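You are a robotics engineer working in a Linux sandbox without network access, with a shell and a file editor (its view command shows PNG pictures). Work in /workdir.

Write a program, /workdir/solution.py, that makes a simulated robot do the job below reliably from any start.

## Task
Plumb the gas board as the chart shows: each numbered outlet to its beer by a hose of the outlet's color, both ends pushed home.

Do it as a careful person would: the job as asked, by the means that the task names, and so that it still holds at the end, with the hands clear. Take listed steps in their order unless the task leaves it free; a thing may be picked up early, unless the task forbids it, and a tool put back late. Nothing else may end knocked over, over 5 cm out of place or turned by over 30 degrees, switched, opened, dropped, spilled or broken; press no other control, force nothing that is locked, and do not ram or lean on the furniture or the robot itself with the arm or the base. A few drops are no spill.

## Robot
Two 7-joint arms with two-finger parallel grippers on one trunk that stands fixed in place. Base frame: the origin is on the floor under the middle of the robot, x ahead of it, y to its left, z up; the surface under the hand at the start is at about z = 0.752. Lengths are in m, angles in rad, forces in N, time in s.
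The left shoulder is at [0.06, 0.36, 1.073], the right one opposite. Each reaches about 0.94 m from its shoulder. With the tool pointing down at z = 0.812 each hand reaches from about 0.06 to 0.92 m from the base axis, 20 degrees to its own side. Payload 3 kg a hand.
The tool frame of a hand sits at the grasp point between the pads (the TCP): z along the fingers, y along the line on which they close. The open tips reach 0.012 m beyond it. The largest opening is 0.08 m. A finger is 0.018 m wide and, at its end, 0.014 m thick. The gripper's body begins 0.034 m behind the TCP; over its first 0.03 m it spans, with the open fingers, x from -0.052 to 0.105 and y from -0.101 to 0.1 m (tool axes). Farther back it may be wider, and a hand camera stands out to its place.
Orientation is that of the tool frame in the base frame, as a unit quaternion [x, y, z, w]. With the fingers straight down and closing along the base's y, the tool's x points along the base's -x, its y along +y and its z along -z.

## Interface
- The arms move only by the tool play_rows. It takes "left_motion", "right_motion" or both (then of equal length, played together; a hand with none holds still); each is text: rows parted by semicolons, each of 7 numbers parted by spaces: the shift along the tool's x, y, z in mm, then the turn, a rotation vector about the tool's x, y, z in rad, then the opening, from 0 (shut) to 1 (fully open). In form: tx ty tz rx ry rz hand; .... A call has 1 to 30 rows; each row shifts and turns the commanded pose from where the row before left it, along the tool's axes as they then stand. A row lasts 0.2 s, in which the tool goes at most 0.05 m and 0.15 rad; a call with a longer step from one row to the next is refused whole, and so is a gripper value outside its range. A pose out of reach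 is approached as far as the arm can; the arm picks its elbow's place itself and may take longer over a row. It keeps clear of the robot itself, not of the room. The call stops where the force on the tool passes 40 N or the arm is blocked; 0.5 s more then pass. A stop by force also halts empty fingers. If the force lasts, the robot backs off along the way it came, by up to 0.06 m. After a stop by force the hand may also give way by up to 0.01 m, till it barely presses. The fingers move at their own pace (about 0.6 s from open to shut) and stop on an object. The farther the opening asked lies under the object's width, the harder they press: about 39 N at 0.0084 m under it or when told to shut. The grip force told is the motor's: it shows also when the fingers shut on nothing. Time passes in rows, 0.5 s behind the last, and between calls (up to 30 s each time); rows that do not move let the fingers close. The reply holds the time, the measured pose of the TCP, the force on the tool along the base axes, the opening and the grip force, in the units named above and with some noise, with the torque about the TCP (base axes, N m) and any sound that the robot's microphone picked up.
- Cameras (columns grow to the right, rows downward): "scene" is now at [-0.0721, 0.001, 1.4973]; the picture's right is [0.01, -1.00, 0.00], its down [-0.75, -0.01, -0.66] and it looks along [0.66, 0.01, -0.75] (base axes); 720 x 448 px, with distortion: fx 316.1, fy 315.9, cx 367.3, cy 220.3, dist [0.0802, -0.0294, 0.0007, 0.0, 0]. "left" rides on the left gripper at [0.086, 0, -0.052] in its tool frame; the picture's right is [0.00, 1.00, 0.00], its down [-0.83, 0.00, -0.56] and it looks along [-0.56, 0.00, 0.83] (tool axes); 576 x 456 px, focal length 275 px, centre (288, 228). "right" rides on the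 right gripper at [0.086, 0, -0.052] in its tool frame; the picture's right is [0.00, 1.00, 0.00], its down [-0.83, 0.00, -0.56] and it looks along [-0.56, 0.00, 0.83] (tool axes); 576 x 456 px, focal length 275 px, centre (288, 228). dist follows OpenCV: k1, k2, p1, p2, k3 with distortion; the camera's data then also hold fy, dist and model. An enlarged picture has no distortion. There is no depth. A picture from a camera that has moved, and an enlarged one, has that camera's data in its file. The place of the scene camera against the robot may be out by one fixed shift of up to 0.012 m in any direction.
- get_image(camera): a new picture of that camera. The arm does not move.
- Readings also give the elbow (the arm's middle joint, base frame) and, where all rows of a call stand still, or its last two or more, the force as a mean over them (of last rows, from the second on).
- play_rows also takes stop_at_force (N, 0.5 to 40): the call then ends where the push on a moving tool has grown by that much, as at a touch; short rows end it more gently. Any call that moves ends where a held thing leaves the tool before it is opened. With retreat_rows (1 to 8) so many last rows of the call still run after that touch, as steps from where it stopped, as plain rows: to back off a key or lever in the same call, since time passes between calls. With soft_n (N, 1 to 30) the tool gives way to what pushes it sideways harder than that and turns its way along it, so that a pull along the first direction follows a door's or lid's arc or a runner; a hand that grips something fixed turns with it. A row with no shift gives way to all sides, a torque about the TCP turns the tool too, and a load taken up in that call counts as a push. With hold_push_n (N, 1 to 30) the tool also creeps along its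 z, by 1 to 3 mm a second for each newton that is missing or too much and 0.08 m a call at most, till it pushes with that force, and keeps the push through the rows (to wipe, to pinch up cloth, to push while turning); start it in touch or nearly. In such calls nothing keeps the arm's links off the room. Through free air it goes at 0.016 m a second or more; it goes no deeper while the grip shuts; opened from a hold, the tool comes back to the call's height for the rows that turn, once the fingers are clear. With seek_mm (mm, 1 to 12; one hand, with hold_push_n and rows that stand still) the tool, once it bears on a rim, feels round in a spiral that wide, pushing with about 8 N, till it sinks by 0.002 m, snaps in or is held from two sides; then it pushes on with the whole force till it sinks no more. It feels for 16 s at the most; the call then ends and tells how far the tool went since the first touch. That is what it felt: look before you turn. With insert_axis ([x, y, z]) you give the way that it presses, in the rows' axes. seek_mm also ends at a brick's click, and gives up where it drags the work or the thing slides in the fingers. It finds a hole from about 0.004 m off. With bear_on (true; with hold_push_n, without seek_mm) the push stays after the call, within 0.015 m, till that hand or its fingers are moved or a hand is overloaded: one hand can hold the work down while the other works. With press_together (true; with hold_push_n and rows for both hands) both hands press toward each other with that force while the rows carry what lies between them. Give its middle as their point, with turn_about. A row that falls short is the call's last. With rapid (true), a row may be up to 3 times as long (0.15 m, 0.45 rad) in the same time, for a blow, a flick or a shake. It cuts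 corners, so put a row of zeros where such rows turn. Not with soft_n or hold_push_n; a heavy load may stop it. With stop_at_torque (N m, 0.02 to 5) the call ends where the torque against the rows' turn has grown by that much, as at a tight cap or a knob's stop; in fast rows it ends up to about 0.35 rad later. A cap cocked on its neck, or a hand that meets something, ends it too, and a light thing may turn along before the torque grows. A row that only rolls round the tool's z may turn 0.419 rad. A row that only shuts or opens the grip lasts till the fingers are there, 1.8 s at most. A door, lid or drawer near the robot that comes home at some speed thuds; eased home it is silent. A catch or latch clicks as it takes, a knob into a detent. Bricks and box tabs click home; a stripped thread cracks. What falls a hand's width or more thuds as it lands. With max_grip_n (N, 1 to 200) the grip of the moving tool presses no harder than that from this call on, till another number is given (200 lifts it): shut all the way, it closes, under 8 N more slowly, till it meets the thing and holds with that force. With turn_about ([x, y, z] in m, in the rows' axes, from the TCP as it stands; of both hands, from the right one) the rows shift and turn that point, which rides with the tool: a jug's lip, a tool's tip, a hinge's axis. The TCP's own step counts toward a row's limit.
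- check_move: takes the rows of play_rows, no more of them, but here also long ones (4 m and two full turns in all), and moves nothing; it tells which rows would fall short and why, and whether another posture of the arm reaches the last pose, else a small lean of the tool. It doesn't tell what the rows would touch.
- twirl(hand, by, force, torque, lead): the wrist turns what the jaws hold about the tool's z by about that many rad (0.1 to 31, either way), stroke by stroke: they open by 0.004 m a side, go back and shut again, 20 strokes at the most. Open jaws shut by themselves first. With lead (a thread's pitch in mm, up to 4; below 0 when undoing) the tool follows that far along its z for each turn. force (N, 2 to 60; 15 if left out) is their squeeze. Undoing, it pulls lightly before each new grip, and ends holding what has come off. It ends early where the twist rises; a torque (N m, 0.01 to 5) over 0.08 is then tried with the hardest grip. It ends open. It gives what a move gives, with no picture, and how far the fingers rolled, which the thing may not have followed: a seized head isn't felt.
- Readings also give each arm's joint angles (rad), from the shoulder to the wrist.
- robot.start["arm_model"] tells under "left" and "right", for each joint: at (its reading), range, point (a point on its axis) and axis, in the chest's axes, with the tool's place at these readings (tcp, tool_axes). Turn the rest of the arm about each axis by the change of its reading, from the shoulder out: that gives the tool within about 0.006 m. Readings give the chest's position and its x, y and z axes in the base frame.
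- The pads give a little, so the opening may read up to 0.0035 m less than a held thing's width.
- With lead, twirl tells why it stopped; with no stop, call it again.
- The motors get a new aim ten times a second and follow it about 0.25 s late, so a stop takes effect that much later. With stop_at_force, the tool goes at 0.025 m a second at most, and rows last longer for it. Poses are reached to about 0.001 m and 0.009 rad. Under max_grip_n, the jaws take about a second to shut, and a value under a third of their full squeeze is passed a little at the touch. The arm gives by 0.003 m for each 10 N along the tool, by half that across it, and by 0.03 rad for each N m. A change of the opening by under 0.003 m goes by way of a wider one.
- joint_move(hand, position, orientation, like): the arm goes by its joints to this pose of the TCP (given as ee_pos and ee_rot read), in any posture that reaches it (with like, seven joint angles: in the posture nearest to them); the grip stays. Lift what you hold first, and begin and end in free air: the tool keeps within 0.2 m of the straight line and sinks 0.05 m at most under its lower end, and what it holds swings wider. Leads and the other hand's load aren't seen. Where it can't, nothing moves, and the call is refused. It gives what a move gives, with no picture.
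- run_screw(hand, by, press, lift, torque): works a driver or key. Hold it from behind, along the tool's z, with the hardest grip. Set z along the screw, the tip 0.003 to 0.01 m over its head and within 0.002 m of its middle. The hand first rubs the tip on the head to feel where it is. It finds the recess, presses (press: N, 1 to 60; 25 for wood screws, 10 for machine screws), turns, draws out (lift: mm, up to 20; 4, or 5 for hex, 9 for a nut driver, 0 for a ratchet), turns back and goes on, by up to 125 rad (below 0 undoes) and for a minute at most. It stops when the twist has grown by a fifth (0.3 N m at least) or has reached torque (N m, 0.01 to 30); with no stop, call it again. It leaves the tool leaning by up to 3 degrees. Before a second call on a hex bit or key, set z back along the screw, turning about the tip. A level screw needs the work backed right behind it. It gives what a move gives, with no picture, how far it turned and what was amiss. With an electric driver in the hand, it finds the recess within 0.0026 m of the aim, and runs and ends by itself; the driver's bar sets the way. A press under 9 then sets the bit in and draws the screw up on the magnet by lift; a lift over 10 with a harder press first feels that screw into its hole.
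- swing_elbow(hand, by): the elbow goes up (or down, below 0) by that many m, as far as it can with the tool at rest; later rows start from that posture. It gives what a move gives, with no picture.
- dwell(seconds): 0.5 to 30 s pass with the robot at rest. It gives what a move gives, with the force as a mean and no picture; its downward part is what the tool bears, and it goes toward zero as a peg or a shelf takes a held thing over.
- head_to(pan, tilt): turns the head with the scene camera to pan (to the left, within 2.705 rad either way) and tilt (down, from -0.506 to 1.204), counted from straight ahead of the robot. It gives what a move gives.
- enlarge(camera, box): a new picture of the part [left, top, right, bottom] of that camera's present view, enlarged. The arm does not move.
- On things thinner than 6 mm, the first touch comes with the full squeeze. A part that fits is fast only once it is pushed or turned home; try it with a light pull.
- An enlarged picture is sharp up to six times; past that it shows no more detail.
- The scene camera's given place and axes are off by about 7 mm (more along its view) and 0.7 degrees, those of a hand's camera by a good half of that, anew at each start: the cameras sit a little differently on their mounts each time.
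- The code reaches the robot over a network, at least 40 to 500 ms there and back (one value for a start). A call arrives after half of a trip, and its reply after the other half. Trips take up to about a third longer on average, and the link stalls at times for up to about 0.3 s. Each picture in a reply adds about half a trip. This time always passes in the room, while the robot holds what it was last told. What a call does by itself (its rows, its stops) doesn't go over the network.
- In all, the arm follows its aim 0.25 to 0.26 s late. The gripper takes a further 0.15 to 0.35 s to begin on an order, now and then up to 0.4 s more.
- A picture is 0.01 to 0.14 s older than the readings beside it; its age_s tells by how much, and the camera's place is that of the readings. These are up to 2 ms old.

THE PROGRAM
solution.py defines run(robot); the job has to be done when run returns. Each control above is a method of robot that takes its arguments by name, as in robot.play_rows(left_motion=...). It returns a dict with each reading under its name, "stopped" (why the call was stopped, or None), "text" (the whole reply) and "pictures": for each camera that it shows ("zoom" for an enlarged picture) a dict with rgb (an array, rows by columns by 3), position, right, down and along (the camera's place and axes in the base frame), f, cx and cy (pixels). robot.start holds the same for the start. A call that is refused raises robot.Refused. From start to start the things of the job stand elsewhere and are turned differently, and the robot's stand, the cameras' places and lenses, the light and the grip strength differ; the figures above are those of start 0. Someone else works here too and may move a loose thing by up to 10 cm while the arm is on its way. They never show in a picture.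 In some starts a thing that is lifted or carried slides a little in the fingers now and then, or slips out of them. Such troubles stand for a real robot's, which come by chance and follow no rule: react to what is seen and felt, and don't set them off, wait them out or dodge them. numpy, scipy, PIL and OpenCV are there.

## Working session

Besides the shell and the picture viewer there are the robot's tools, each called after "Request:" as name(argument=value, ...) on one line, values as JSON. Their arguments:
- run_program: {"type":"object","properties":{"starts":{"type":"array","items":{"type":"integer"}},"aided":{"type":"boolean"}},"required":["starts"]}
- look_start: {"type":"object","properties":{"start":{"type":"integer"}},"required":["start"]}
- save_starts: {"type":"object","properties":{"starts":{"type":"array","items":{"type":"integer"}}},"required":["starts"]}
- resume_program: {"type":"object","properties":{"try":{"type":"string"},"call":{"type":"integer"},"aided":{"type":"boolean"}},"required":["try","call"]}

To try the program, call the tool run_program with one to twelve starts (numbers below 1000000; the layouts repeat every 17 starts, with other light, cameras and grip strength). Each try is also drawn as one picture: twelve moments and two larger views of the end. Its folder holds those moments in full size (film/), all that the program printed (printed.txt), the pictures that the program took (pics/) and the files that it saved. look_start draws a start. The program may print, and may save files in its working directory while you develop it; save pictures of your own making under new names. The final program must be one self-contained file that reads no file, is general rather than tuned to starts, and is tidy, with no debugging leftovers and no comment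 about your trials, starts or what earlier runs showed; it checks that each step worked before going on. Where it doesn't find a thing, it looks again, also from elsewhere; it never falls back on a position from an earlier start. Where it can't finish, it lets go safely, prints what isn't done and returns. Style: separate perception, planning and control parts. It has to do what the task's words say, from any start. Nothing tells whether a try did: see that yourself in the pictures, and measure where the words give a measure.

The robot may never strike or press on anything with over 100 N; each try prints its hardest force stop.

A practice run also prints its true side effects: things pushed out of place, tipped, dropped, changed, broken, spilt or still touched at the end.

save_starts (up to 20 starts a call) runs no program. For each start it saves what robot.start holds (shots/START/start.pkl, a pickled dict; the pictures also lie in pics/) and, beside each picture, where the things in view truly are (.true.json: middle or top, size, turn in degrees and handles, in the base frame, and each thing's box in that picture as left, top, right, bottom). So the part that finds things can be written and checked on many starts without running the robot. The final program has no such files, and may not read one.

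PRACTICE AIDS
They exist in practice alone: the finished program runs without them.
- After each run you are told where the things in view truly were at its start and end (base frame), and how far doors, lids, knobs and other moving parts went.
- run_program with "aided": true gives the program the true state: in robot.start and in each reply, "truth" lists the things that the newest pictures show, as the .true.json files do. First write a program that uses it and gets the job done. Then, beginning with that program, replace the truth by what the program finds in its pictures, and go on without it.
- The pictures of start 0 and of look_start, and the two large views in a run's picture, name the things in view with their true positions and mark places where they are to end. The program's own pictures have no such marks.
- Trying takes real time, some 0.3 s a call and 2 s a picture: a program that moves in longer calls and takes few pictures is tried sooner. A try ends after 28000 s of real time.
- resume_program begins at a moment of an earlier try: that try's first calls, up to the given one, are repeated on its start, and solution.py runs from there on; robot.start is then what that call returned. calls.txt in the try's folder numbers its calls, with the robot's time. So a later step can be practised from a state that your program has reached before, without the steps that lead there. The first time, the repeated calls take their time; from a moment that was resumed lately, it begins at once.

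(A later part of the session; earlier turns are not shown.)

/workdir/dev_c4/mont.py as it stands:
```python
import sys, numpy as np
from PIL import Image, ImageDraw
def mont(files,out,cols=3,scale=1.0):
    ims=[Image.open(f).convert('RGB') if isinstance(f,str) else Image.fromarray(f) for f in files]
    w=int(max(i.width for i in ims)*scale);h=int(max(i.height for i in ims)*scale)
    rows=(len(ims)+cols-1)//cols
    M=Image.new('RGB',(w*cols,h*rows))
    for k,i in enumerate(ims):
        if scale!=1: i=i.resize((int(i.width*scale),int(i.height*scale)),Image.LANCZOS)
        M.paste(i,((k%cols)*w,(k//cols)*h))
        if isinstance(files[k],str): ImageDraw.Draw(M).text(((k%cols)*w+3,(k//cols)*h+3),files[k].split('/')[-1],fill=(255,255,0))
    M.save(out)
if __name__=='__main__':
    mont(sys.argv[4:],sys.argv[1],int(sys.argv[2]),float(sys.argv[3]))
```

```bash
cd /workdir; cat dev/p6_plan.py dev/p7_ctl.py
```

```text
# ----------------------------------------------------------------------------------------------
# Planning: grasps and ways
# ----------------------------------------------------------------------------------------------

PARKED = {hand: tool_down([0.36, side * 0.55, 1.05], 0) for hand, side in zip(HANDS, SIDE)}
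PARKED_POSTURE = (-0.2, -0.63, -0.3, 2.7, -0.2, 1.06, -0.37)     # the elbow is out of the head's view
IDEAL_HOLD = frame_along(ALONG * 0.002, ALONG, -UP)              # the plug in the tool frame


def other(hand):
    return HANDS[1 - HANDS.index(hand)]


def side_of(hand):
    return SIDE[HANDS.index(hand)]


def looking_at(target, distance, heading, pitch=0.0, roll=0.0):
    """The tool pose from which the hand camera has the target in the middle of its picture."""
    tool = tool_down(np.zeros(3), heading, pitch, roll)
    return tool.shifted(target - (tool @ CAMERA).apply(UP * distance))


def label_outlooks(board, side):
    """Tool poses from which a hand's camera sees the labels from unlike directions."""
    return [looking_at(board.apply([0, side * y, BAR_TOP]), distance, side * heading, pitch, side * roll)
            for y, distance, heading, pitch, roll in ((0.15, 0.20, 0.96, 0.14, 0),
                                                      (0.12, 0.26, -1.22, 0.26, 0),
                                                      (0.15, 0.20, -1.4, 0.09, -0.44))]


def fit_for_pushing(held):
    """Whether a plug so held (in the tool frame) can be pushed home with the hand clear."""
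    return (held is not None and -0.0035 < held.p[0] < 0.009 and -0.008 < held.p[2] < 0.0135
            and np.radians(-10) < np.arcsin(held.R[2, 0]) < np.radians(30))


@dataclass
class Grasp:
    spot: Spot
    hand: str
    heading: float                   # of the tool against the spot
    pitch: float

    @property
    def opening(self):
        return 0.030 if self.spot.on_plug else 0.018

    def tool(self, place):
        """The tool's pose for the spot at this place: the tips just clear of what it lies on."""
        tips = FINGER_TIP * np.cos(self.pitch) + FINGER_HALF_WIDTH * abs(np.sin(self.pitch))
        rise = tips + (0.0015 - BODY_FLAT if self.spot.on_plug else 0.0003 - TUBE_RADIUS)
        return frame_along(place.p, place.R[:, 0], UP) @ tool_down([-0.002, 0, rise], self.heading, self.pitch)


class Planner:
    """Chooses the hands' poses, given the board, the chart and the arms."""

    def __init__(self, arms, board, chart):
        self.arms, self.board, self.chart = arms, board, chart
        self.table = board.shifted(-UP * PLATE_THICKNESS)
        self.fixtures = [(board, box) for box in BOARD_PARTS.values()] + [(chart, CHART_PANEL)]

    def clearance(self, tool, opening):
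        """The least distance between the hand and the fixtures; none or less where they meet."""
        (x0, x1), (y0, y1), (z0, z1) = PALM
        points = [corners(np.linspace(x0, x1, 17), np.linspace(y0, y1, 21), (z1, z1 - 0.03, z1 - 0.08, z0))]
        for z, flare in ((FINGER_TIP - 0.002, 0), (0, 0), (-0.012, 0.002), (-0.024, 0.01)):
            half = opening / 2 + FINGER_THICKNESS + flare
            points.append(corners((-FINGER_HALF_WIDTH, FINGER_HALF_WIDTH), np.linspace(-half, half, 7), (z,)))
        points = tool.apply(np.vstack(points))
        return min(np.linalg.norm(local - np.clip(local, *np.transpose(box)), axis=1).min()
                   for local, box in ((frame.local(points), box) for frame, box in self.fixtures))

    @staticmethod
    def finger_room(grasp, litter):
        """The least distance between the fingers' footprints and whatever else lies there."""
        x, y, _ = abs(grasp.spot.pose.local(litter) + [0.002, 0, 0]).T
        beside = np.hypot(np.maximum(x - FINGER_HALF_WIDTH, 0),
                          np.maximum(y - grasp.opening / 2 - FINGER_THICKNESS, 0))
        own = y < (0.011 if grasp.spot.on_plug else 0.006 + 0.2 * x)
        return beside[~own].min(initial=0.02)

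    def picking_way(self, grasp):
        """High above, two places to look from, the grasp, and up till the hose hangs free."""
        tool = grasp.tool(grasp.spot.pose)
        high = Pose(np.array([min(tool.p[0], 0.68), tool.p[1], self.table.p[2] + 0.35]), tool.R)
        across, inward = tool.R[:, 1], self.board.p - 0.3 * ALONG - tool.p
        aside = tool.shifted(UP * 0.11 + across * np.copysign(0.07, across @ inward))
        return [high, aside, tool.shifted(UP * 0.045), tool, tool.shifted(UP * 0.1), high]

    def choose_grasp(self, spots, litter, postures, failed):
        """The best grasp with room and in reach: uncovered hoses first, and plugs before tubes."""
        def merit(grasp):
            spot = grasp.spot
            tried = sum(np.linalg.norm(spot.pose.p - place) < 0.02 for place in failed)
            return (2 * spot.uncovered + 1.5 * spot.on_plug - 2 * tried - 8 * spot.from_end - spot.pose.p[0]
                    + 100 * min(self.finger_room(grasp, litter), 0.008) - 0.5 * abs(grasp.pitch - 0.2))

        def hands_for(spot):
            y = self.board.local(spot.pose.p)[1]
            return [hand for hand in HANDS if side_of(hand) * y > -0.19]

        grasps = [Grasp(spot, hand, heading, pitch)
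                  for spot in spots if spot.on_plug or spot.from_end > 0.045
                  for hand in hands_for(spot) for pitch in (0.2, 0.0, 0.38)
                  for heading in ((np.pi,) if spot.on_plug else (0, np.pi))]
        grasps = [grasp for grasp in grasps if self.finger_room(grasp, litter) > 0.002]
        for grasp in sorted(grasps, key=merit, reverse=True):
            way = self.picking_way(grasp)
            if (all(self.clearance(pose, grasp.opening) > 0.002 for pose in way[1:4])
                    and self.arms[grasp.hand].best_posture(way, postures[grasp.hand])[1] > 0.25):
                return grasp
        return None

    def grounded(self, place, on_plug):
        """A spot's pose put level on the table, if it is no higher than it may seem there.

        A tube is taken a little lower than it is seen, since it lifts off the table near its plugs.
        """
        lowest = self.table.p[2] + (BODY_FLAT if on_plug else TUBE_RADIUS)
        if place.p[2] > lowest + (0.0015 if on_plug else 0.007):
            return place
        return Pose(np.append(place.p[:2], lowest), turn(UP * heading_of(place.R[:, 0])))

    def resting(self, hand, line):
        """Where a hand lets go of a hose that it can't plug in: low over the board."""
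        return self.mouth(hand, line).nudged([-0.05, 0, 0.012]) @ IDEAL_HOLD.inverse()

    def showing(self, hand):
        """The frame of a plug that is held up for the other hand, and about where the free one hangs."""
        place = np.array([0.55, side_of(hand) * 0.06, self.board.p[2] + 0.43])
        top = Pose(place, self.board.R @ turn(UP * np.pi))
        return top, top.apply([-0.05, 0, -0.185])

    def approach(self, hand):
        """The direction in which a hand comes up to a hanging plug."""
        return -side_of(hand) * self.board.R[:, 1]

    def facing_way(self, hand, near):
        """Above and aside of a hanging plug, two places to look from, and at the plug."""
        way = self.approach(hand)
        tool = frame_along(near, -UP, way)
        return [tool_down(near - 0.26 * way + 0.06 * UP, heading_of(way), -0.8),
                *(tool.shifted(-0.16 * way + x * self.board.R[:, 0]) for x in (-0.045, 0.045)), tool]

    def mouth(self, hand, line):
        """The frame of a line's plug with its tip at the mouth of the socket on a hand's side."""
        side, socket = side_of(hand), line.sockets[HANDS.index(hand)]
        return self.board.nudged([SOCKET_X[socket], side * (SOCKET_Y - TIP_X), SOCKET_Z],
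                                 UP * side * np.pi / 2)

    def home(self, hand, line):
        return self.mouth(hand, line).nudged(ALONG * SOCKET_DEPTH)

    def pushing_ease(self, hand, tool):
        way = [tool.shifted(UP * 0.17), tool]
        return self.arms[hand].best_posture(way, np.array(PARKED_POSTURE))[1]

    def entry(self, hand, line, held):
        """The mouth's frame, rolled toward the robot as far as room and reach ask."""
        def rolled(roll):
            return self.mouth(hand, line).nudged(rotvec=-ALONG * side_of(hand) * roll)

        def merit(roll):
            tool = rolled(roll) @ held.inverse()
            room, ease = self.clearance(tool, 0.02), self.pushing_ease(hand, tool)
            return min(room / 0.008, ease / 0.7, 1) - 0.3 * roll

        return rolled(max((0, 0.09, 0.17, 0.25), key=merit))

    def can_push(self, hand, line, held):
        """Whether a hold will do: the socket is in easy reach, or no new hold would be better."""
        def ease(hold):
            return self.pushing_ease(hand, self.entry(hand, line, hold) @ hold.inverse())

        if not fit_for_pushing(held):
            return False
        near_ideal = np.less(gap(held, IDEAL_HOLD), (0.005, 0.08)).all()
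        return near_ideal or ease(held) > 0.25

    @staticmethod
    def hovering(entry):
        """The frames of a plug well above, and just above, its place in front of the mouth."""
        return [entry.nudged(-ALONG * 0.012).shifted(UP * height) for height in (0.185, 0.06, 0.025)]

    def waiting(self, hand, first_entry):
        """The frames of the second plug while the first comes down: across from it, leaning off."""
        frame = Pose(first_entry.p, self.board.R).nudged([0, side_of(hand) * 0.2, 0], UP * side_of(hand) * np.pi / 2)
        return [frame.shifted(UP * height).nudged(rotvec=ACROSS * 0.44) for height in (0.185, 0.12, 0.105)]


# ----------------------------------------------------------------------------------------------
# Control: arms, grippers and cameras
# ----------------------------------------------------------------------------------------------

def as_rows(poses, opening):
    """The rows that lead from the first pose through the others."""
    rows = [[*(1000 * a.local(b.p)), *turn_between(a, b), opening / 0.08] for a, b in zip(poses, poses[1:])]
    return ";".join(" ".join(f"{v:.5f}" for v in row) for row in rows)


class Body:
    """The arms and cameras. Every move starts from the measured pose, so errors don't add up."""

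    def __init__(self, robot):
        self.robot = robot
        self.reading = robot.start
        self.arms = {hand: Arm(robot.start, hand) for hand in HANDS}
        self.grip = {hand: 0.08 for hand in HANDS}
        self.tuning = {}             # by camera: its mount's error and its colour gains
        self.overview = None
        self.snaps = 0               # how often a latch was heard

    def call(self, control, **arguments):
        try:
            return getattr(self.robot, control)(**arguments)
        except self.robot.Refused as refusal:
            raise Setback(f"the robot refused {control}: {refusal}") from refusal

    def pose(self, hand):
        return Pose(np.array(self.reading[hand + "_ee_pos"], float),
                    Rotation.from_quat(self.reading[hand + "_ee_rot"]).as_matrix())

    def posture(self, hand):
        return np.array(self.reading[hand + "_joint angles"], float)

    def opening(self, hand):
        return self.reading[hand + "_opening"]

    def force(self, hand):
        return np.array(self.reading.get(hand + "_mean force", self.reading[hand + "_contact_force"]))

    def look(self, camera, box=None):
        if box is None:
            picture = self.call("get_image", camera=camera)["pictures"][camera]
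        else:
            picture = self.call("enlarge", camera=camera, box=[int(v) for v in box])["pictures"]["zoom"]
        return View(picture, *self.tuning.get(camera, ()))

    def look_from(self, hand, pose, box=None):
        self.move({hand: [pose]}, rest=1)
        return self.look(hand, box)

    def turn_head(self, pan, tilt):
        self.reading = self.call("head_to", pan=pan, tilt=tilt)
        self.overview = self.look("scene")

    def look_closely(self, points):
        """The scene camera's picture, enlarged to hold the points."""
        pixels = np.clip(self.overview.project(points), 0, self.overview.rgb.shape[1::-1])
        return self.look("scene", [*pixels.min(0), *pixels.max(0)])

    def play(self, paths, **options):
        """Run row poses, the first being where each hand is. True if all got to their last."""
        for first in range(0, max(map(len, paths.values())) - 1, 30):
            rows = {hand + "_motion": as_rows(path[first:first + 31], self.grip[hand])
                    for hand, path in paths.items()}
            self.reading = self.call("play_rows", **rows, **options)
            self.snaps += "snap" in str(self.reading.get("heard"))
            if self.reading["stopped"] or "out of reach" in self.reading["text"]:
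                return False
        return True

    def try_move(self, goals, rest=0, stride=0.045, **options):
        """Take each hand through its list of poses, then rest for so many rows."""
        paths = glide([[self.pose(hand), *poses] for hand, poses in goals.items()], stride)
        return self.play({hand: [self.pose(hand), *path, *path[-1:] * rest]
                          for hand, path in zip(goals, paths)}, **options)

    def move(self, goals, **options):
        if not self.try_move(goals, **options):
            raise Setback(f"a move of the {' and '.join(goals)} hand was cut short")

    def settle(self, hand, goal):
        """Go to a pose near by, to a fraction of a millimetre."""
        self.move({hand: [goal]})
        for _ in range(2):
            miss = goal.p - self.pose(hand).p
            if np.linalg.norm(miss) > 0.0007:
                self.step(hand, 0.6 * miss)

    def step(self, hand, shift, **options):
        return self.try_move({hand: [self.pose(hand).shifted(shift)]}, **options)

    def hold_still(self, hand, rows=1, **options):
        self.play({hand: [self.pose(hand)] * (rows + 1)}, **options)

    def wait(self, seconds):
        self.reading = self.call("dwell", seconds=seconds)

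    def set_grip(self, hand, opening):
        self.grip[hand] = opening
        self.hold_still(hand)

    def swing(self, hand, goal, posture):
        """Go to a pose by the joints, through free air."""
        self.reading = self.call("joint_move", hand=hand, position=goal.p.tolist(),
                                 orientation=Rotation.from_matrix(goal.R).as_quat().tolist(),
                                 like=[float(q) for q in posture])
        if self.reading["stopped"]:
            raise Setback(f"a swing of the {hand} arm was cut short")

    def set_out(self, hand, way):
        """Go to the first pose of a way, in a posture from which the rest of it is easy."""
        arm, now = self.arms[hand], self.posture(hand)
        posture, ease = arm.best_posture(way, now)
        if arm.follow(now[None], [self.pose(hand), *way])[0][0] > min(ease - 0.1, 0.7):
            self.move({hand: way[:1]})
        else:
            self.swing(hand, way[0], posture)

    def rise(self, hand, height):
        """Go up to a height, at first straight up and then drawing the hand in a little."""
        pose = self.pose(hand)
        rise = height - pose.p[2]
        if rise > 0.03:
            self.try_move({hand: [pose.shifted(UP * min(rise / 2, 0.06)),
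                                  pose.shifted([min(0, 0.68 - pose.p[0]), 0, rise])]})

    def back_off(self, hand):
        """Draw a hand back along its fingers, unless it is parked."""
        if gap(self.pose(hand), PARKED[hand])[0] > 0.02:
            self.step(hand, -0.12 * self.pose(hand).R[:, 2])

    def park(self, hand):
        self.rise(hand, 1.03)
        if gap(self.pose(hand), PARKED[hand])[0] > 0.02 or abs(self.posture(hand) - PARKED_POSTURE).max() > 0.4:
            try:
                self.swing(hand, PARKED[hand], PARKED_POSTURE)
            except Setback:
                self.move({hand: [PARKED[hand]]})

    def relax(self, hand):
        """Give way until the hand bears next to nothing."""
        for _ in range(3):
            self.hold_still(hand, 2)
            if np.linalg.norm(self.force(hand)) < 3:
                break
            self.step(hand, self.force(hand) / 3500)

    def push_home(self, hand, axis, travel):
        """Push the held plug about so far along an axis. True if it is heard to latch and then
        stands a light pull; otherwise it is drawn back to where it was."""
        start, snaps = self.pose(hand).p, self.snaps

        def gone():
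            return (self.pose(hand).p - start) @ axis

        self.step(hand, axis * (travel + 0.006), stride=0.002, stop_at_force=16)
        if self.snaps == snaps:
            self.hold_still(hand, 2, hold_push_n=25, seek_mm=4,
                            insert_axis=(axis @ self.pose(hand).R).tolist())
        for force in (22, 30):
            if self.snaps == snaps and gone() > travel - SOCKET_DEPTH / 2:
                self.relax(hand)
                self.step(hand, axis * 0.018, stride=0.0015, stop_at_force=force)
        self.relax(hand)
        if self.snaps > snaps and self.stands_a_pull(hand, axis):
            return True
        self.draw_out(hand, axis, gone() + 0.004)
        return False

    def draw_out(self, hand, axis, travel):
        if not self.step(hand, -axis * travel, stride=0.002, stop_at_force=25):
            raise Setback("the plug sticks in its socket")

    def stands_a_pull(self, hand, axis):
        before, bearing = self.pose(hand).p, self.force(hand)
        self.step(hand, -axis * 0.003, rest=3)
        given, resisting = (before - self.pose(hand).p) @ axis, (self.force(hand) - bearing) @ axis
        self.step(hand, axis * 0.003)
        return given < 0.0015 and resisting > 3
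```

```bash
cd /workdir; cat dev/p8_job.py; cat dev/rec.py dev/rec_drop.py
```

```text
# ----------------------------------------------------------------------------------------------
# The job
# ----------------------------------------------------------------------------------------------

class Job:
    """Does one step at a time, chosen by what the hands hold and which plugs are home."""

    STEPS_PER_PLUG = 24              # so many steps without a further plug home end the job

    def __init__(self, robot):
        self.body = Body(robot)
        self.plan = None
        self.lines = []
        self.done = False
        self.line = None             # the line being made
        self.held = {}               # by hand: the plug in the tool frame, or None for another hold
        self.setbacks = 0            # in a row
        self.failed = []             # places where picking failed
        self.reseated = set()        # plugs that were taken out and pushed in again

    def run(self):
        try:
            self.get_bearings()
            self.make_lines()
        except Setback as setback:
            print("Can't go on:", setback)
        finally:
            self.finish()

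    def make_lines(self):
        most_home, steps_left = 0, self.STEPS_PER_PLUG
        while steps_left and not self.done:
            try:
                self.next_step()
                self.setbacks = 0
            except Setback as setback:
                print("Setback:", setback)
                self.setbacks += 1
            home = sum(len(line.seated) for line in self.lines)
            steps_left = self.STEPS_PER_PLUG if home > most_home else steps_left - 1
            most_home = max(most_home, home)

    def next_step(self):
        self.feel_holds()
        hands = list(self.held)      # the older hold comes first
        if not hands:
            self.take_up_work()
        elif len(hands) == 2:
            unfit = [hand for hand in hands if not self.plan.can_push(hand, self.line, self.held[hand])]
            if unfit or self.setbacks:
                self.let_end_hang((unfit + hands)[0])
            else:
                self.plug_in_first(hands[0])
        elif not self.line.seated and self.setbacks < 4:
            self.take_free_plug(other(hands[0]))
        elif self.line.seated and self.setbacks < 2 and fit_for_pushing(self.held[hands[0]]):
            self.plug_in_second(hands[0])
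        else:
            self.lay_down(hands[0])

    def take_up_work(self):
        """With empty hands: mend a line that isn't right, or else begin the next one."""
        self.park()
        standing = self.check_sockets()
        for (line, hand), out in standing.items():
            if len(line.seated) == 1 or out > 0.0045 and (line, hand) not in self.reseated:
                return self.unplug(hand, line, out)
        if self.open_lines():
            return self.fetch_hose()
        self.done = True

    def open_lines(self):
        return [line for line in self.lines if len(line.seated) < 2]

    def park(self):
        for hand in HANDS:
            self.body.park(hand)

    # Getting to know the board

    def get_bearings(self):
        """Find the board and the chart, calibrate the cameras, and read the chart."""
        body = self.body
        body.try_move({hand: [PARKED[hand]] for hand in HANDS})
        for pan, tilt in ((0, 0.75), (0.2, 0.9), (-0.2, 0.9), (0, 0.6)):
            try:
                self.park()
                body.turn_head(pan, tilt)
                board = self.locate_board()
                view = body.look_closely(board.apply(corners((0.2,), (-0.36, 0.36), (-0.02, 0.38))))
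                chart = find_chart(view, board)
                self.lines = chart and read_chart(view, chart, self.look_at_board(board), board) or []
                if not self.lines:
                    raise Setback("the chart can't be read")
                self.plan = Planner(body.arms, board, chart)
                return
            except Setback as setback:
                print("Setback:", setback)
        raise Setback("the board and its chart weren't made out")

    def look_at_board(self, board):
        return self.body.look_closely(board.apply(corners((-0.16, 0.16), (-0.2, 0.2), (0.05,))))

    def locate_board(self):
        """The board's frame, from views of all three cameras; their tuning comes with it."""
        body = self.body
        body.tuning = {}
        board = find_board(body.look("scene", (120, 60, 600, 360)))
        if board is None:
            raise Setback("the board isn't in view")
        rough, views = {"scene": board}, {"scene": [self.look_at_board(board)]}
        for hand, side in zip(HANDS, SIDE):
            pose = looking_at(board.apply([0.06, side * 0.05, BAR_TOP]), 0.36, -side * 0.2)
            views[hand] = [body.look_from(hand, pose)]
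            board = rough[hand] = find_board(views[hand][0]) or board
            views[hand] += [body.look_from(hand, pose) for pose in label_outlooks(board, side)]
            body.park(hand)
        board, errors, agreeing = calibrate(views, rough)
        if agreeing["scene"] < 8 or min(agreeing[hand] for hand in HANDS) < 14:
            raise Setback("the cameras don't agree on the board's place")
        body.tuning = {camera: (errors[camera], white_gains(views[camera][0], board))
                       for camera in views}
        body.overview = body.look("scene")
        return board

    # Checks

    def feel_holds(self):
        """Bring what is known of the holds up to date with the fingers' openings."""
        self.body.wait(0.5)
        for hand in list(self.held):
            if self.body.opening(hand) < 0.002:
                print(f"The hose slipped out of the {hand} hand.")
                del self.held[hand]
            elif self.body.opening(hand) < 0.011:
                self.held[hand] = None

    def check_holds(self):
        if any(self.body.opening(hand) < 0.002 for hand in self.held):
            raise Setback("a hand has lost its hold")

    def measure_hold(self, hand):
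        """See how the plug sits between the fingers."""
        if self.held[hand] is not None:
            view, tool = self.body.look(hand, (173, 243, 403, 425)), self.body.pose(hand)
            self.held[hand] = held_plug(view, tool, self.line.colour, self.held[hand])

    def check_sockets(self):
        """How far each plug that was pushed home stands out; those that have come out are noted."""
        standing = {}
        view = self.look_at_board(self.plan.board)
        for line, hand in itertools.product(self.lines, HANDS):
            if hand not in line.seated:
                continue
            home = self.plan.home(hand, line)
            out = standing_out(view, line.colour, home)
            if out is None:
                out = standing_out(self.look_down(hand, home.p, 0.22), line.colour, home)
            if out is None:
                print(f"A plug of the hose of outlet {line.number} has come out.")
                line.seated.remove(hand)
            else:
                standing[line, hand] = out
        return standing

    # Finding and taking a hose

    def spots_on_table(self, views):
        """What views of the table's left and right show: spots on hoses, and all that lies there."""
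        plan, found = self.plan, []
        printed = [plan.chart.apply(corners(*CHART_PANEL)),
                   plan.board.apply(corners(*BOARD_PARTS["outlet bar"]))]
        for view, side in zip(views, SIDE):
            ys = sorted((side * 0.15, side * 0.62))
            found.append(survey(view.without(*printed), plan.table, (-0.26, ys[0]), (0.32, ys[1])))
        return [spot for spots, _ in found for spot in spots], np.vstack([litter for _, litter in found])

    def search_from_head(self):
        sides = (corners((-0.24, 0.28), (side * 0.18, side * 0.52), (0,)) for side in SIDE)
        return self.spots_on_table([self.body.look_closely(self.plan.table.apply(side)) for side in sides])

    def search_from_hands(self):
        table = self.plan.table
        return self.spots_on_table([self.look_down(hand, table.apply([0, side * 0.33, 0]), 0.38)
                                    for hand, side in zip(HANDS, SIDE)])

    def search_board(self):
        """Spots on the plugs that lie loose on the board or close by it, by a view of each hand."""
        board, heading = self.plan.board, 1.2 - 0.4 * (self.setbacks % 3)
        views = [self.look_down(hand, board.p, 0.38, -side * heading, (70, 25, 506, 370))
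                 for hand, side in zip(HANDS, SIDE)]
        low, high = board.apply([[-0.23, -0.25, -0.008], [0.2, 0.25, 0.07]])
        homes = [self.plan.home(hand, line).p for line in self.lines for hand in line.seated]
        plugs = [plug for colour in {line.colour for line in self.open_lines()}
                 for plug in seek_plugs(views, colour, low, high, (-0.66, 0.7), homes)]
        return [Spot(plug.pose, plug.colour, True, True) for plug in plugs], np.zeros((0, 3))

    def look_down(self, hand, target, distance, heading=0.0, box=None):
        """A steep view of a place by a hand's camera; the hand comes back to its parking place."""
        self.body.grip[hand] = 0.08
        view = self.body.look_from(hand, looking_at(target, distance, heading, 0.3), box)
        self.body.park(hand)
        return view

    def find_grasp(self):
        """A grasp on a hose that is still needed. After a drop, the search begins on the board."""
        searches = [self.search_from_head, self.search_from_hands]
        searches.insert(0 if self.line in self.open_lines() else 1, self.search_board)
        colours = {line.colour for line in self.open_lines()}
        for search in searches:
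            spots, litter = search()
            spots = [spot for spot in spots if spot.colour in colours]
            postures = {hand: self.body.posture(hand) for hand in HANDS}
            grasp = self.plan.choose_grasp(spots, litter, postures, self.failed)
            if grasp:
                return grasp
        raise Setback("no hose that is needed lies where it can be taken")

    def fetch_hose(self):
        """Take a hose where it lies, and lift it."""
        body, grasp = self.body, self.find_grasp()
        hand, spot, way = grasp.hand, grasp.spot, self.plan.picking_way(grasp)
        self.failed.append(spot.pose.p)
        body.grip[hand] = grasp.opening
        body.set_out(hand, way)
        place = refit_spot([body.look_from(hand, pose) for pose in way[1:3]], spot)
        if place is None or gap(place, spot.pose)[0] > 0.008:
            raise Setback("the hose isn't where it was seen")
        place = self.plan.grounded(place, spot.on_plug)
        tool = grasp.tool(place)
        body.settle(hand, tool.shifted(UP * 0.022))
        if not body.try_move({hand: [tool.shifted(UP * 0.004)]}, stride=0.003, stop_at_force=5):
            raise Setback("the fingers met something on their way down")
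        body.try_move({hand: [tool]}, stride=0.001, stop_at_force=4)
        body.set_grip(hand, 0)
        if not 0.002 < body.opening(hand) < 0.02:
            body.set_grip(hand, grasp.opening)
            raise Setback("the fingers didn't close on the hose")
        self.failed.pop()
        self.line = next(line for line in self.open_lines() if line.colour == spot.colour)
        on_plug = spot.on_plug and body.opening(hand) > 0.012
        self.held[hand] = centred(body.pose(hand).inverse() @ place) if on_plug else None
        body.move({hand: way[4:]}, stride=0.025)

    def take_free_plug(self, hand):
        """Hold the hose up with the other hand, and take the plug that hangs down with this one."""
        body, plan, holder, colour = self.body, self.plan, other(hand), self.line.colour
        body.back_off(hand)
        top, near = plan.showing(holder)
        if gap(body.pose(holder), top)[0] > 0.03:
            body.park(hand)
            body.rise(holder, top.p[2] - 0.1)
        self.measure_hold(holder)
        hold = self.held[holder] if plan.can_push(holder, self.line, self.held[holder]) else IDEAL_HOLD
        entry = plan.entry(holder, self.line, hold)
        body.set_out(holder, [frame @ hold.inverse() for frame in (top, *plan.hovering(entry), entry)])
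        self.check_holds()

        way = plan.facing_way(hand, near)
        onward = plan.waiting(hand, entry) + plan.hovering(plan.entry(hand, self.line, IDEAL_HOLD))[1:]
        body.grip[hand] = 0.06
        body.set_out(hand, way + [frame @ IDEAL_HOLD.inverse() for frame in onward])
        if self.setbacks or self.held[holder] is None:
            body.wait(6)
        views = [body.look_from(hand, pose) for pose in way[1:3]]
        self.check_holds()
        plug = hanging_plug(views, colour, near)
        if plug is None:
            raise Setback("no plug is seen to hang still from the hose")

        def tool_at(plug):
            return frame_along(plug.pose.p, plug.pose.R[:, 0], plan.approach(hand)).nudged(-IDEAL_HOLD.p)

        body.grip[hand] = 0.04
        body.move({hand: [tool_at(plug).nudged(-UP * back) for back in (0.09, 0.045)]}, rest=1)
        plug = fit_plug([views[-1], body.look(hand)], colour, plug.pose,
                        spread_of(np.eye(3) * 0.002, 0.3, 0.1, 0.1))
        if plug.score < 0.6:
            raise Setback("the hanging plug has moved")
        body.settle(hand, tool_at(plug))
        body.set_grip(hand, 0)
        self.held[hand] = IDEAL_HOLD
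        self.measure_hold(hand)
        taken = body.opening(hand) > 0.011 and fit_for_pushing(self.held[hand])
        if not taken and body.opening(holder) > 0.002:
            del self.held[hand]
            body.set_grip(hand, 0.04)
            raise Setback("the hanging plug wasn't taken well")

    def let_end_hang(self, hand):
        """Give up a hand's hold, high up and aside of the other hand, to take hold anew."""
        body, approach = self.body, self.plan.approach(hand)
        lift = self.plan.board.p[2] + 0.22 - min(body.pose(each).p[2] for each in HANDS)
        if lift > 0.02:
            body.try_move({each: [body.pose(each).shifted(UP * lift)] for each in HANDS})
        here, there = body.pose(hand), body.pose(other(hand))
        if here.p[2] > there.p[2] + 0.09:
            reach = 0.85 * np.linalg.norm(here.p - there.p)
            body.try_move({hand: [Pose(there.p + reach * (0.5 * UP - 0.87 * approach), here.R)]})
        del self.held[hand]
        body.set_grip(hand, 0.06)
        body.step(hand, 0.06 * UP - 0.08 * approach)
        body.park(hand)

    def lay_down(self, hand):
        """Put the hose on the board."""
        body, rest = self.body, self.plan.resting(hand, self.line)
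        body.back_off(other(hand))
        body.park(other(hand))
        above = rest.shifted(UP * max(body.pose(hand).p[2] - rest.p[2] - 0.08, 0.03))
        body.try_move({hand: [above]})
        body.try_move({hand: [rest]}, stride=0.005, stop_at_force=6)
        self.let_go(hand, 0.05)

    # Plugging in

    def plug_in_first(self, hand):
        """Bring both plugs down to the board, and push this hand's home."""
        plan, second = self.plan, other(hand)
        entry = plan.entry(hand, self.line, self.held[hand])
        frames = {hand: plan.hovering(entry), second: plan.waiting(second, entry)}
        self.body.move({each: [frame @ self.held[each].inverse() for frame in frames[each]]
                        for each in HANDS})
        self.check_holds()
        self.measure_hold(second)
        if not fit_for_pushing(self.held[second]):
            raise Setback("the second plug has slid in the fingers")
        self.plug_in(hand, entry)

    def plug_in_second(self, hand):
        entry = self.plan.entry(hand, self.line, self.held[hand])
        frames = self.plan.hovering(entry)[1:]
        self.body.move({hand: [frame @ self.held[hand].inverse() for frame in frames]})
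        self.plug_in(hand, entry)

    def plug_in(self, hand, entry):
        """From just above the mouth: push the plug home and let go. If the tip misses the mouth,
        try lower and higher, since the height is what the camera measures worst."""
        body = self.body
        for height in (0, -0.0045, 0.0045):
            self.check_holds()
            self.measure_hold(hand)
            if not fit_for_pushing(self.held[hand]):
                raise Setback("the plug has slid in the fingers")
            axis, tool = entry.R[:, 0], entry.nudged(UP * height) @ self.held[hand].inverse()
            body.move({hand: [tool.shifted(-0.011 * axis)]}, stride=0.01)
            body.settle(hand, tool.shifted(-0.006 * axis))
            self.check_holds()
            if body.push_home(hand, axis, 0.006 + SOCKET_DEPTH):
                self.line.seated.add(hand)
                return self.let_go(hand, 0.027)
        raise Setback("the plug didn't latch")

    def unplug(self, hand, line, out):
        """Draw a plug from its socket, to push it in anew; if the hose's other end is loose, lift
        the hose off the board."""
        body, entry = self.body, self.plan.entry(hand, line, IDEAL_HOLD)
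        depth = SOCKET_DEPTH - max(out - 0.0015, 0)
        tool = entry.nudged(ALONG * depth) @ IDEAL_HOLD.inverse()
        body.grip[hand] = 0.027
        body.set_out(hand, [tool.shifted(UP * 0.2), tool])
        body.settle(hand, tool.nudged(-UP * 0.03))
        body.move({hand: [tool]}, stride=0.003, stop_at_force=6)
        body.set_grip(hand, 0)
        try:
            if not 0.011 < body.opening(hand) < 0.02:
                raise Setback("the fingers didn't close on the plug")
            body.draw_out(hand, entry.R[:, 0], depth + 0.014)
        except Setback:
            body.set_grip(hand, 0.027)
            raise
        self.line, self.held[hand] = line, IDEAL_HOLD
        line.seated.remove(hand)
        if line.seated:
            self.reseated.add((line, hand))
        else:
            body.step(hand, 0.3 * UP - 0.05 * entry.R[:, 0], stride=0.012)

    def let_go(self, hand, opening):
        body = self.body
        del self.held[hand]
        body.set_grip(hand, opening)
        clear = body.pose(hand).nudged(-UP * 0.035)
        body.try_move({hand: [clear, clear.shifted([-0.05, side_of(hand) * 0.08, 0.22])]})
        body.park(hand)

    # The end

    def finish(self):
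        """Leave the hands empty and clear, and tell how far the job got."""
        try:
            if len(self.held) == 2:
                self.let_end_hang("left")
            for hand in list(self.held):
                self.lay_down(hand)
            self.park()
        except Setback as setback:
            print("The hands didn't get clear:", setback)
        if not self.lines:
            print("Not done: no line is plumbed.")
        for line in self.open_lines():
            print(f"Not done: outlet {line.number} has {len(line.seated)} of its two plugs home.")
        if self.done:
            print("All lines are plumbed as the chart shows.")


def run(robot):
    Job(robot).run()


# ---- development recorder (not part of the final program) ----
import pickle as _pickle, sys as _sys, time as _time, builtins as _b
np.set_printoptions(precision=4, suppress=True, linewidth=220)
_LOG = None
def _log(*a):
    _b.print(*a, file=_LOG, flush=True)
def print(*a):
    _b.print(*a); _log("##", *a)
def _where():
    f, names = _sys._getframe(2), []
    while f:
        if f.f_code.co_name not in ("run", "call", "play", "try_move", "next_step", "_run", "w", "f") and f.f_globals is globals():
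            names.append(f.f_code.co_name)
        f = f.f_back
    return "/".join(names[::-1])
class _Rec:
    def __init__(s, r): s.r = r; s.start = r.start; s.Refused = r.Refused; s.log = []; s.last = r.start; s.truth = None
    def __getattr__(s, n):
        def f(**k):
            tag = _where()
            try: r = getattr(s.r, n)(**k)
            except s.Refused as e:
                _log("   REFUSED", tag, n, e); raise
            s.n = s.__dict__.get("n", 0) + 1
            if n in ("get_image", "enlarge"):
                p = dict(list(r["pictures"].values())[0]); p["rgb"] = cv2.imencode(".jpg", np.ascontiguousarray(p["rgb"][..., ::-1]), [1, 97, cv2.IMWRITE_JPEG_SAMPLING_FACTOR, cv2.IMWRITE_JPEG_SAMPLING_FACTOR_444])[1]
                s.log.append(dict(tag=tag, camera=k["camera"], pic=p, truth=r.get("truth"), call=s.n, reading={a: b for a, b in s.last.items() if a[:4] in ("left", "righ", "cloc")})); s.truth = r.get("truth")
                _log(f"{s.n:4d}         {tag} picture {len(s.log) - 1} {k['camera']}")
            elif "clock" in r:
                s.last = r; t = f"{s.n:4d} [{r['clock']:5.1f}] {tag}"
                for h in HANDS:
                    if h + "_motion" in k or k.get("hand") == h:
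                        t += f" | {h[0]} {np.round(r[h + '_ee_pos'], 3)} F{np.round(r.get(h + '_mean force', r[h + '_contact_force']), 1)} q{np.round(r[h + '_joint angles'], 1)}"
                t += f" op {r['left_opening'] * 1000:.1f} {r['right_opening'] * 1000:.1f} {r.get('heard', '')}"
                if r.get("stopped"): t += " STOP " + r["stopped"][:100]
                t += "".join(" REACH " + l[:160] for l in r["text"].split("\n") if "reach" in l or "short" in l)
                _log(t)
            return r
        return f
def _spy(name, show):
    g = globals()[name]
    def w(*a, **k):
        t = _time.time(); r = g(*a, **k); _log(f"       {name} {_time.time() - t:.1f}s", show(r, *a)); return r
    globals()[name] = w
def _err(p):
    T = [t for t in (_REC.truth or []) if "plug" in t["name"]]
    if not T: return ""
    c = p.apply([0.0025, 0, 0]); t = min(T, key=lambda t: np.linalg.norm(c - t["centre"]))
    return f"err {np.round(1000 * (c - t['centre']), 1)} tilt {np.degrees(np.arccos(-p.R[2, 0])):.0f}/{t['tilt']}"
_spy("calibrate", lambda r, *a: (r[0].p, r[2]))
_spy("find_chart", lambda r, *a: r and (r.p, heading_of(r.R[:, 1]) - np.pi / 2))
_spy("read_chart", lambda r, *a: r and [(tuple(map(int, l.sockets)), l.colour) for l in r])
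_spy("survey", lambda r, *a: ([(s.colour[0], np.round(s.pose.p[:2], 3).tolist(), int(s.uncovered)) for s in r[0] if s.on_plug], len(r[0])))
_spy("refit_spot", lambda r, v, s: (s.on_plug, r and (r.p - s.pose.p, r.R[:, 0], _err(r))))
_spy("hanging_plug", lambda p, v, c, n: p and (round(p.score, 2), p.pose.p - n, p.pose.R[:, 0], _err(p.pose)))
_spy("held_plug", lambda r, v, t, c, e: r and (np.round(r.p * 1000, 1), round(float(np.degrees(np.arcsin(r.R[2, 0]))), 1), "was", np.round(e.p * 1000, 1), _err(t @ r)))
_spy("seek_plugs", lambda r, v, c, *a: (c, [(round(p.score, 2), np.round(p.pose.p, 3), np.round(p.pose.R[:, 0], 2)) for p in r]))
_spy("standing_out", lambda r, *a: r if r is None else round(1000 * r, 1))
_run = run
def run(robot):
    global _LOG, _REC, _JOB
    _LOG = open("log.txt", "w"); _REC = _Rec(robot); job = _JOB = Job(_REC); t = _time.time()
    try: job.run()
    finally:
        _log("real time", _time.time() - t); pl = job.plan
        _pickle.dump(dict(log=_REC.log, err={k: v[0] for k, v in job.body.tuning.items()}, gains={k: v[1] for k, v in job.body.tuning.items()}, board=pl and (pl.board.p, pl.board.R), chart=pl and (pl.chart.p, pl.chart.R)), open("D.pkl", "wb"))


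# ---- forced drops (development only) ----
_DROPS = __DROPS__      # {hose count: stage}
def _drop(job, hand):
    _log("## FORCED DROP", hand)
    job.body.reading = job.body.call("play_rows", **{hand + "_motion": "0 0 0 0 0 0 0.6;0 0 0 0 0 0 0.6;0 0 0 0 0 0 0.6;0 0 0 0 0 0 0.6"})
    job.body.reading = job.body.call("play_rows", **{hand + "_motion": "0 0 0 0 0 0 0"})
def _due(job, stage):
    k = 6 - len(job.open_lines())
    if _DROPS.get(k) == stage:
        del _DROPS[k]; return True
def _before(name, stage, who):
    g = getattr(Job, name)
    def w(job, hand, *a):
        if (stage != "first" or len(job.held) == 2) and (stage != "second" or len(job.held) == 1) and _due(job, stage):
            _drop(job, who(hand)); raise Setback("forced")
        return g(job, hand, *a)
    setattr(Job, name, w)
_before("take_free_plug", "lift", other)
_before("plug_in", "first", lambda h: h)
_before("plug_in", "second", lambda h: h)
_before("plug_in_second", "waiting", lambda h: h)
_hp = hanging_plug
def hanging_plug(views, colour, near):
    if _due(_JOB, "show"):
        _drop(_JOB, next(iter(_JOB.held))); return None
    return _hp(views, colour, near)
```

```bash
cd /workdir; ls runs | tail; python3 tmp/v.py 3 0.9 013_start37:349,352,353 013_start35:281,284,285 013_start45:299,302,303; cat tmp/v.py; cat dev/show.py
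```

```text
011_start43
011_start44
011_start45
011_start46
011_start47
012_start35
012_start37
013_start35
013_start37
013_start45
import sys; sys.path.insert(0,'/workdir/dev')
from show import *
ims=[]
for a in sys.argv[3:]:
    r,idx=a.split(':'); D=load(r)
    for i in map(int,idx.split(',')): ims.append(label(view(D,i).rgb,f"{r[4:]} {i} {D['log'][i]['tag'][:22]} {D['log'][i]['camera']}"))
mont(ims,'/workdir/tmp/m.png',int(sys.argv[1]),float(sys.argv[2]))
import sys,pickle; sys.path.insert(0,'/workdir/dev')
from core import *
from mont import mont
np.set_printoptions(precision=4,suppress=True,linewidth=220)
def load(d):
    D=pickle.load(open(f'/workdir/runs/{d}/D.pkl','rb'))
    for k in ('board','chart'):
        if D.get(k) is not None: D[k]=Pose(*D[k])
    if 'gains' not in D:
        D['gains']={}; g={}
        if D.get('board') is not None:
            for cam in ('scene','left','right'):
                i=[k for k,e in enumerate(D['log']) if e['camera']==cam][1 if cam=='scene' else 0]
                g[cam]=white_gains(view(D,i),D['board'])
        D['gains']=g
    return D
def view(D,i):
    e=D['log'][i]; p=dict(e['pic']); p['rgb']=np.ascontiguousarray(cv2.imdecode(p['rgb'],1)[...,::-1]); return View(p,D['err'].get(e['camera']),D['gains'].get(e['camera'],1.0))
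def tool(D,i,h):
    r=D['log'][i]['reading']; return Pose(np.array(r[h+'_ee_pos']),Rotation.from_quat(r[h+'_ee_rot']).as_matrix())
def label(im,t):
    im=np.ascontiguousarray(im).copy(); cv2.putText(im,t,(4,16),0,0.55,(255,255,0),1,cv2.LINE_AA); return im
def draw_plug(v,pose,im=None,col=(0,255,0)):
    im=np.ascontiguousarray(v.rgb).copy() if im is None else im
    e,w=PlugSights(v,pose.p[None],pose.R[None]).edges()
    for seg,ww in zip(e[0],w[0]):
        if ww>0.3:
            a,b=(v.project(pose.apply(seg))*16).round().astype(int)
            cv2.line(im,tuple(map(int,a)),tuple(map(int,b)),col,1,cv2.LINE_AA,4)
    return im
def true_plugs(truth):
    out=[]
    for t in truth or []:
        if 'plug' in t['name']:
            h=np.radians(t['yaw']+90); R=turn(UP*h)@turn([0,np.radians(90-t['tilt']),0])
            out.append(Plug(Pose(np.array(t['centre'])-0.0025*R[:,0],R),t['name'].split()[0],t['tilt']))
    return out
if __name__=='__main__':
    D=load(sys.argv[1]); L=D['log']
    if len(sys.argv)==2:
        print([(i,e['tag'],e['camera']) for i,e in enumerate(L)])
    else:
        idx=[int(a) for a in sys.argv[4:]]
        mont([label(view(D,i).rgb,f"{i} {L[i]['tag'][:30]} {L[i]['camera']}") for i in idx],'/workdir/tmp/m.png',int(sys.argv[2]),float(sys.argv[3]))
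```

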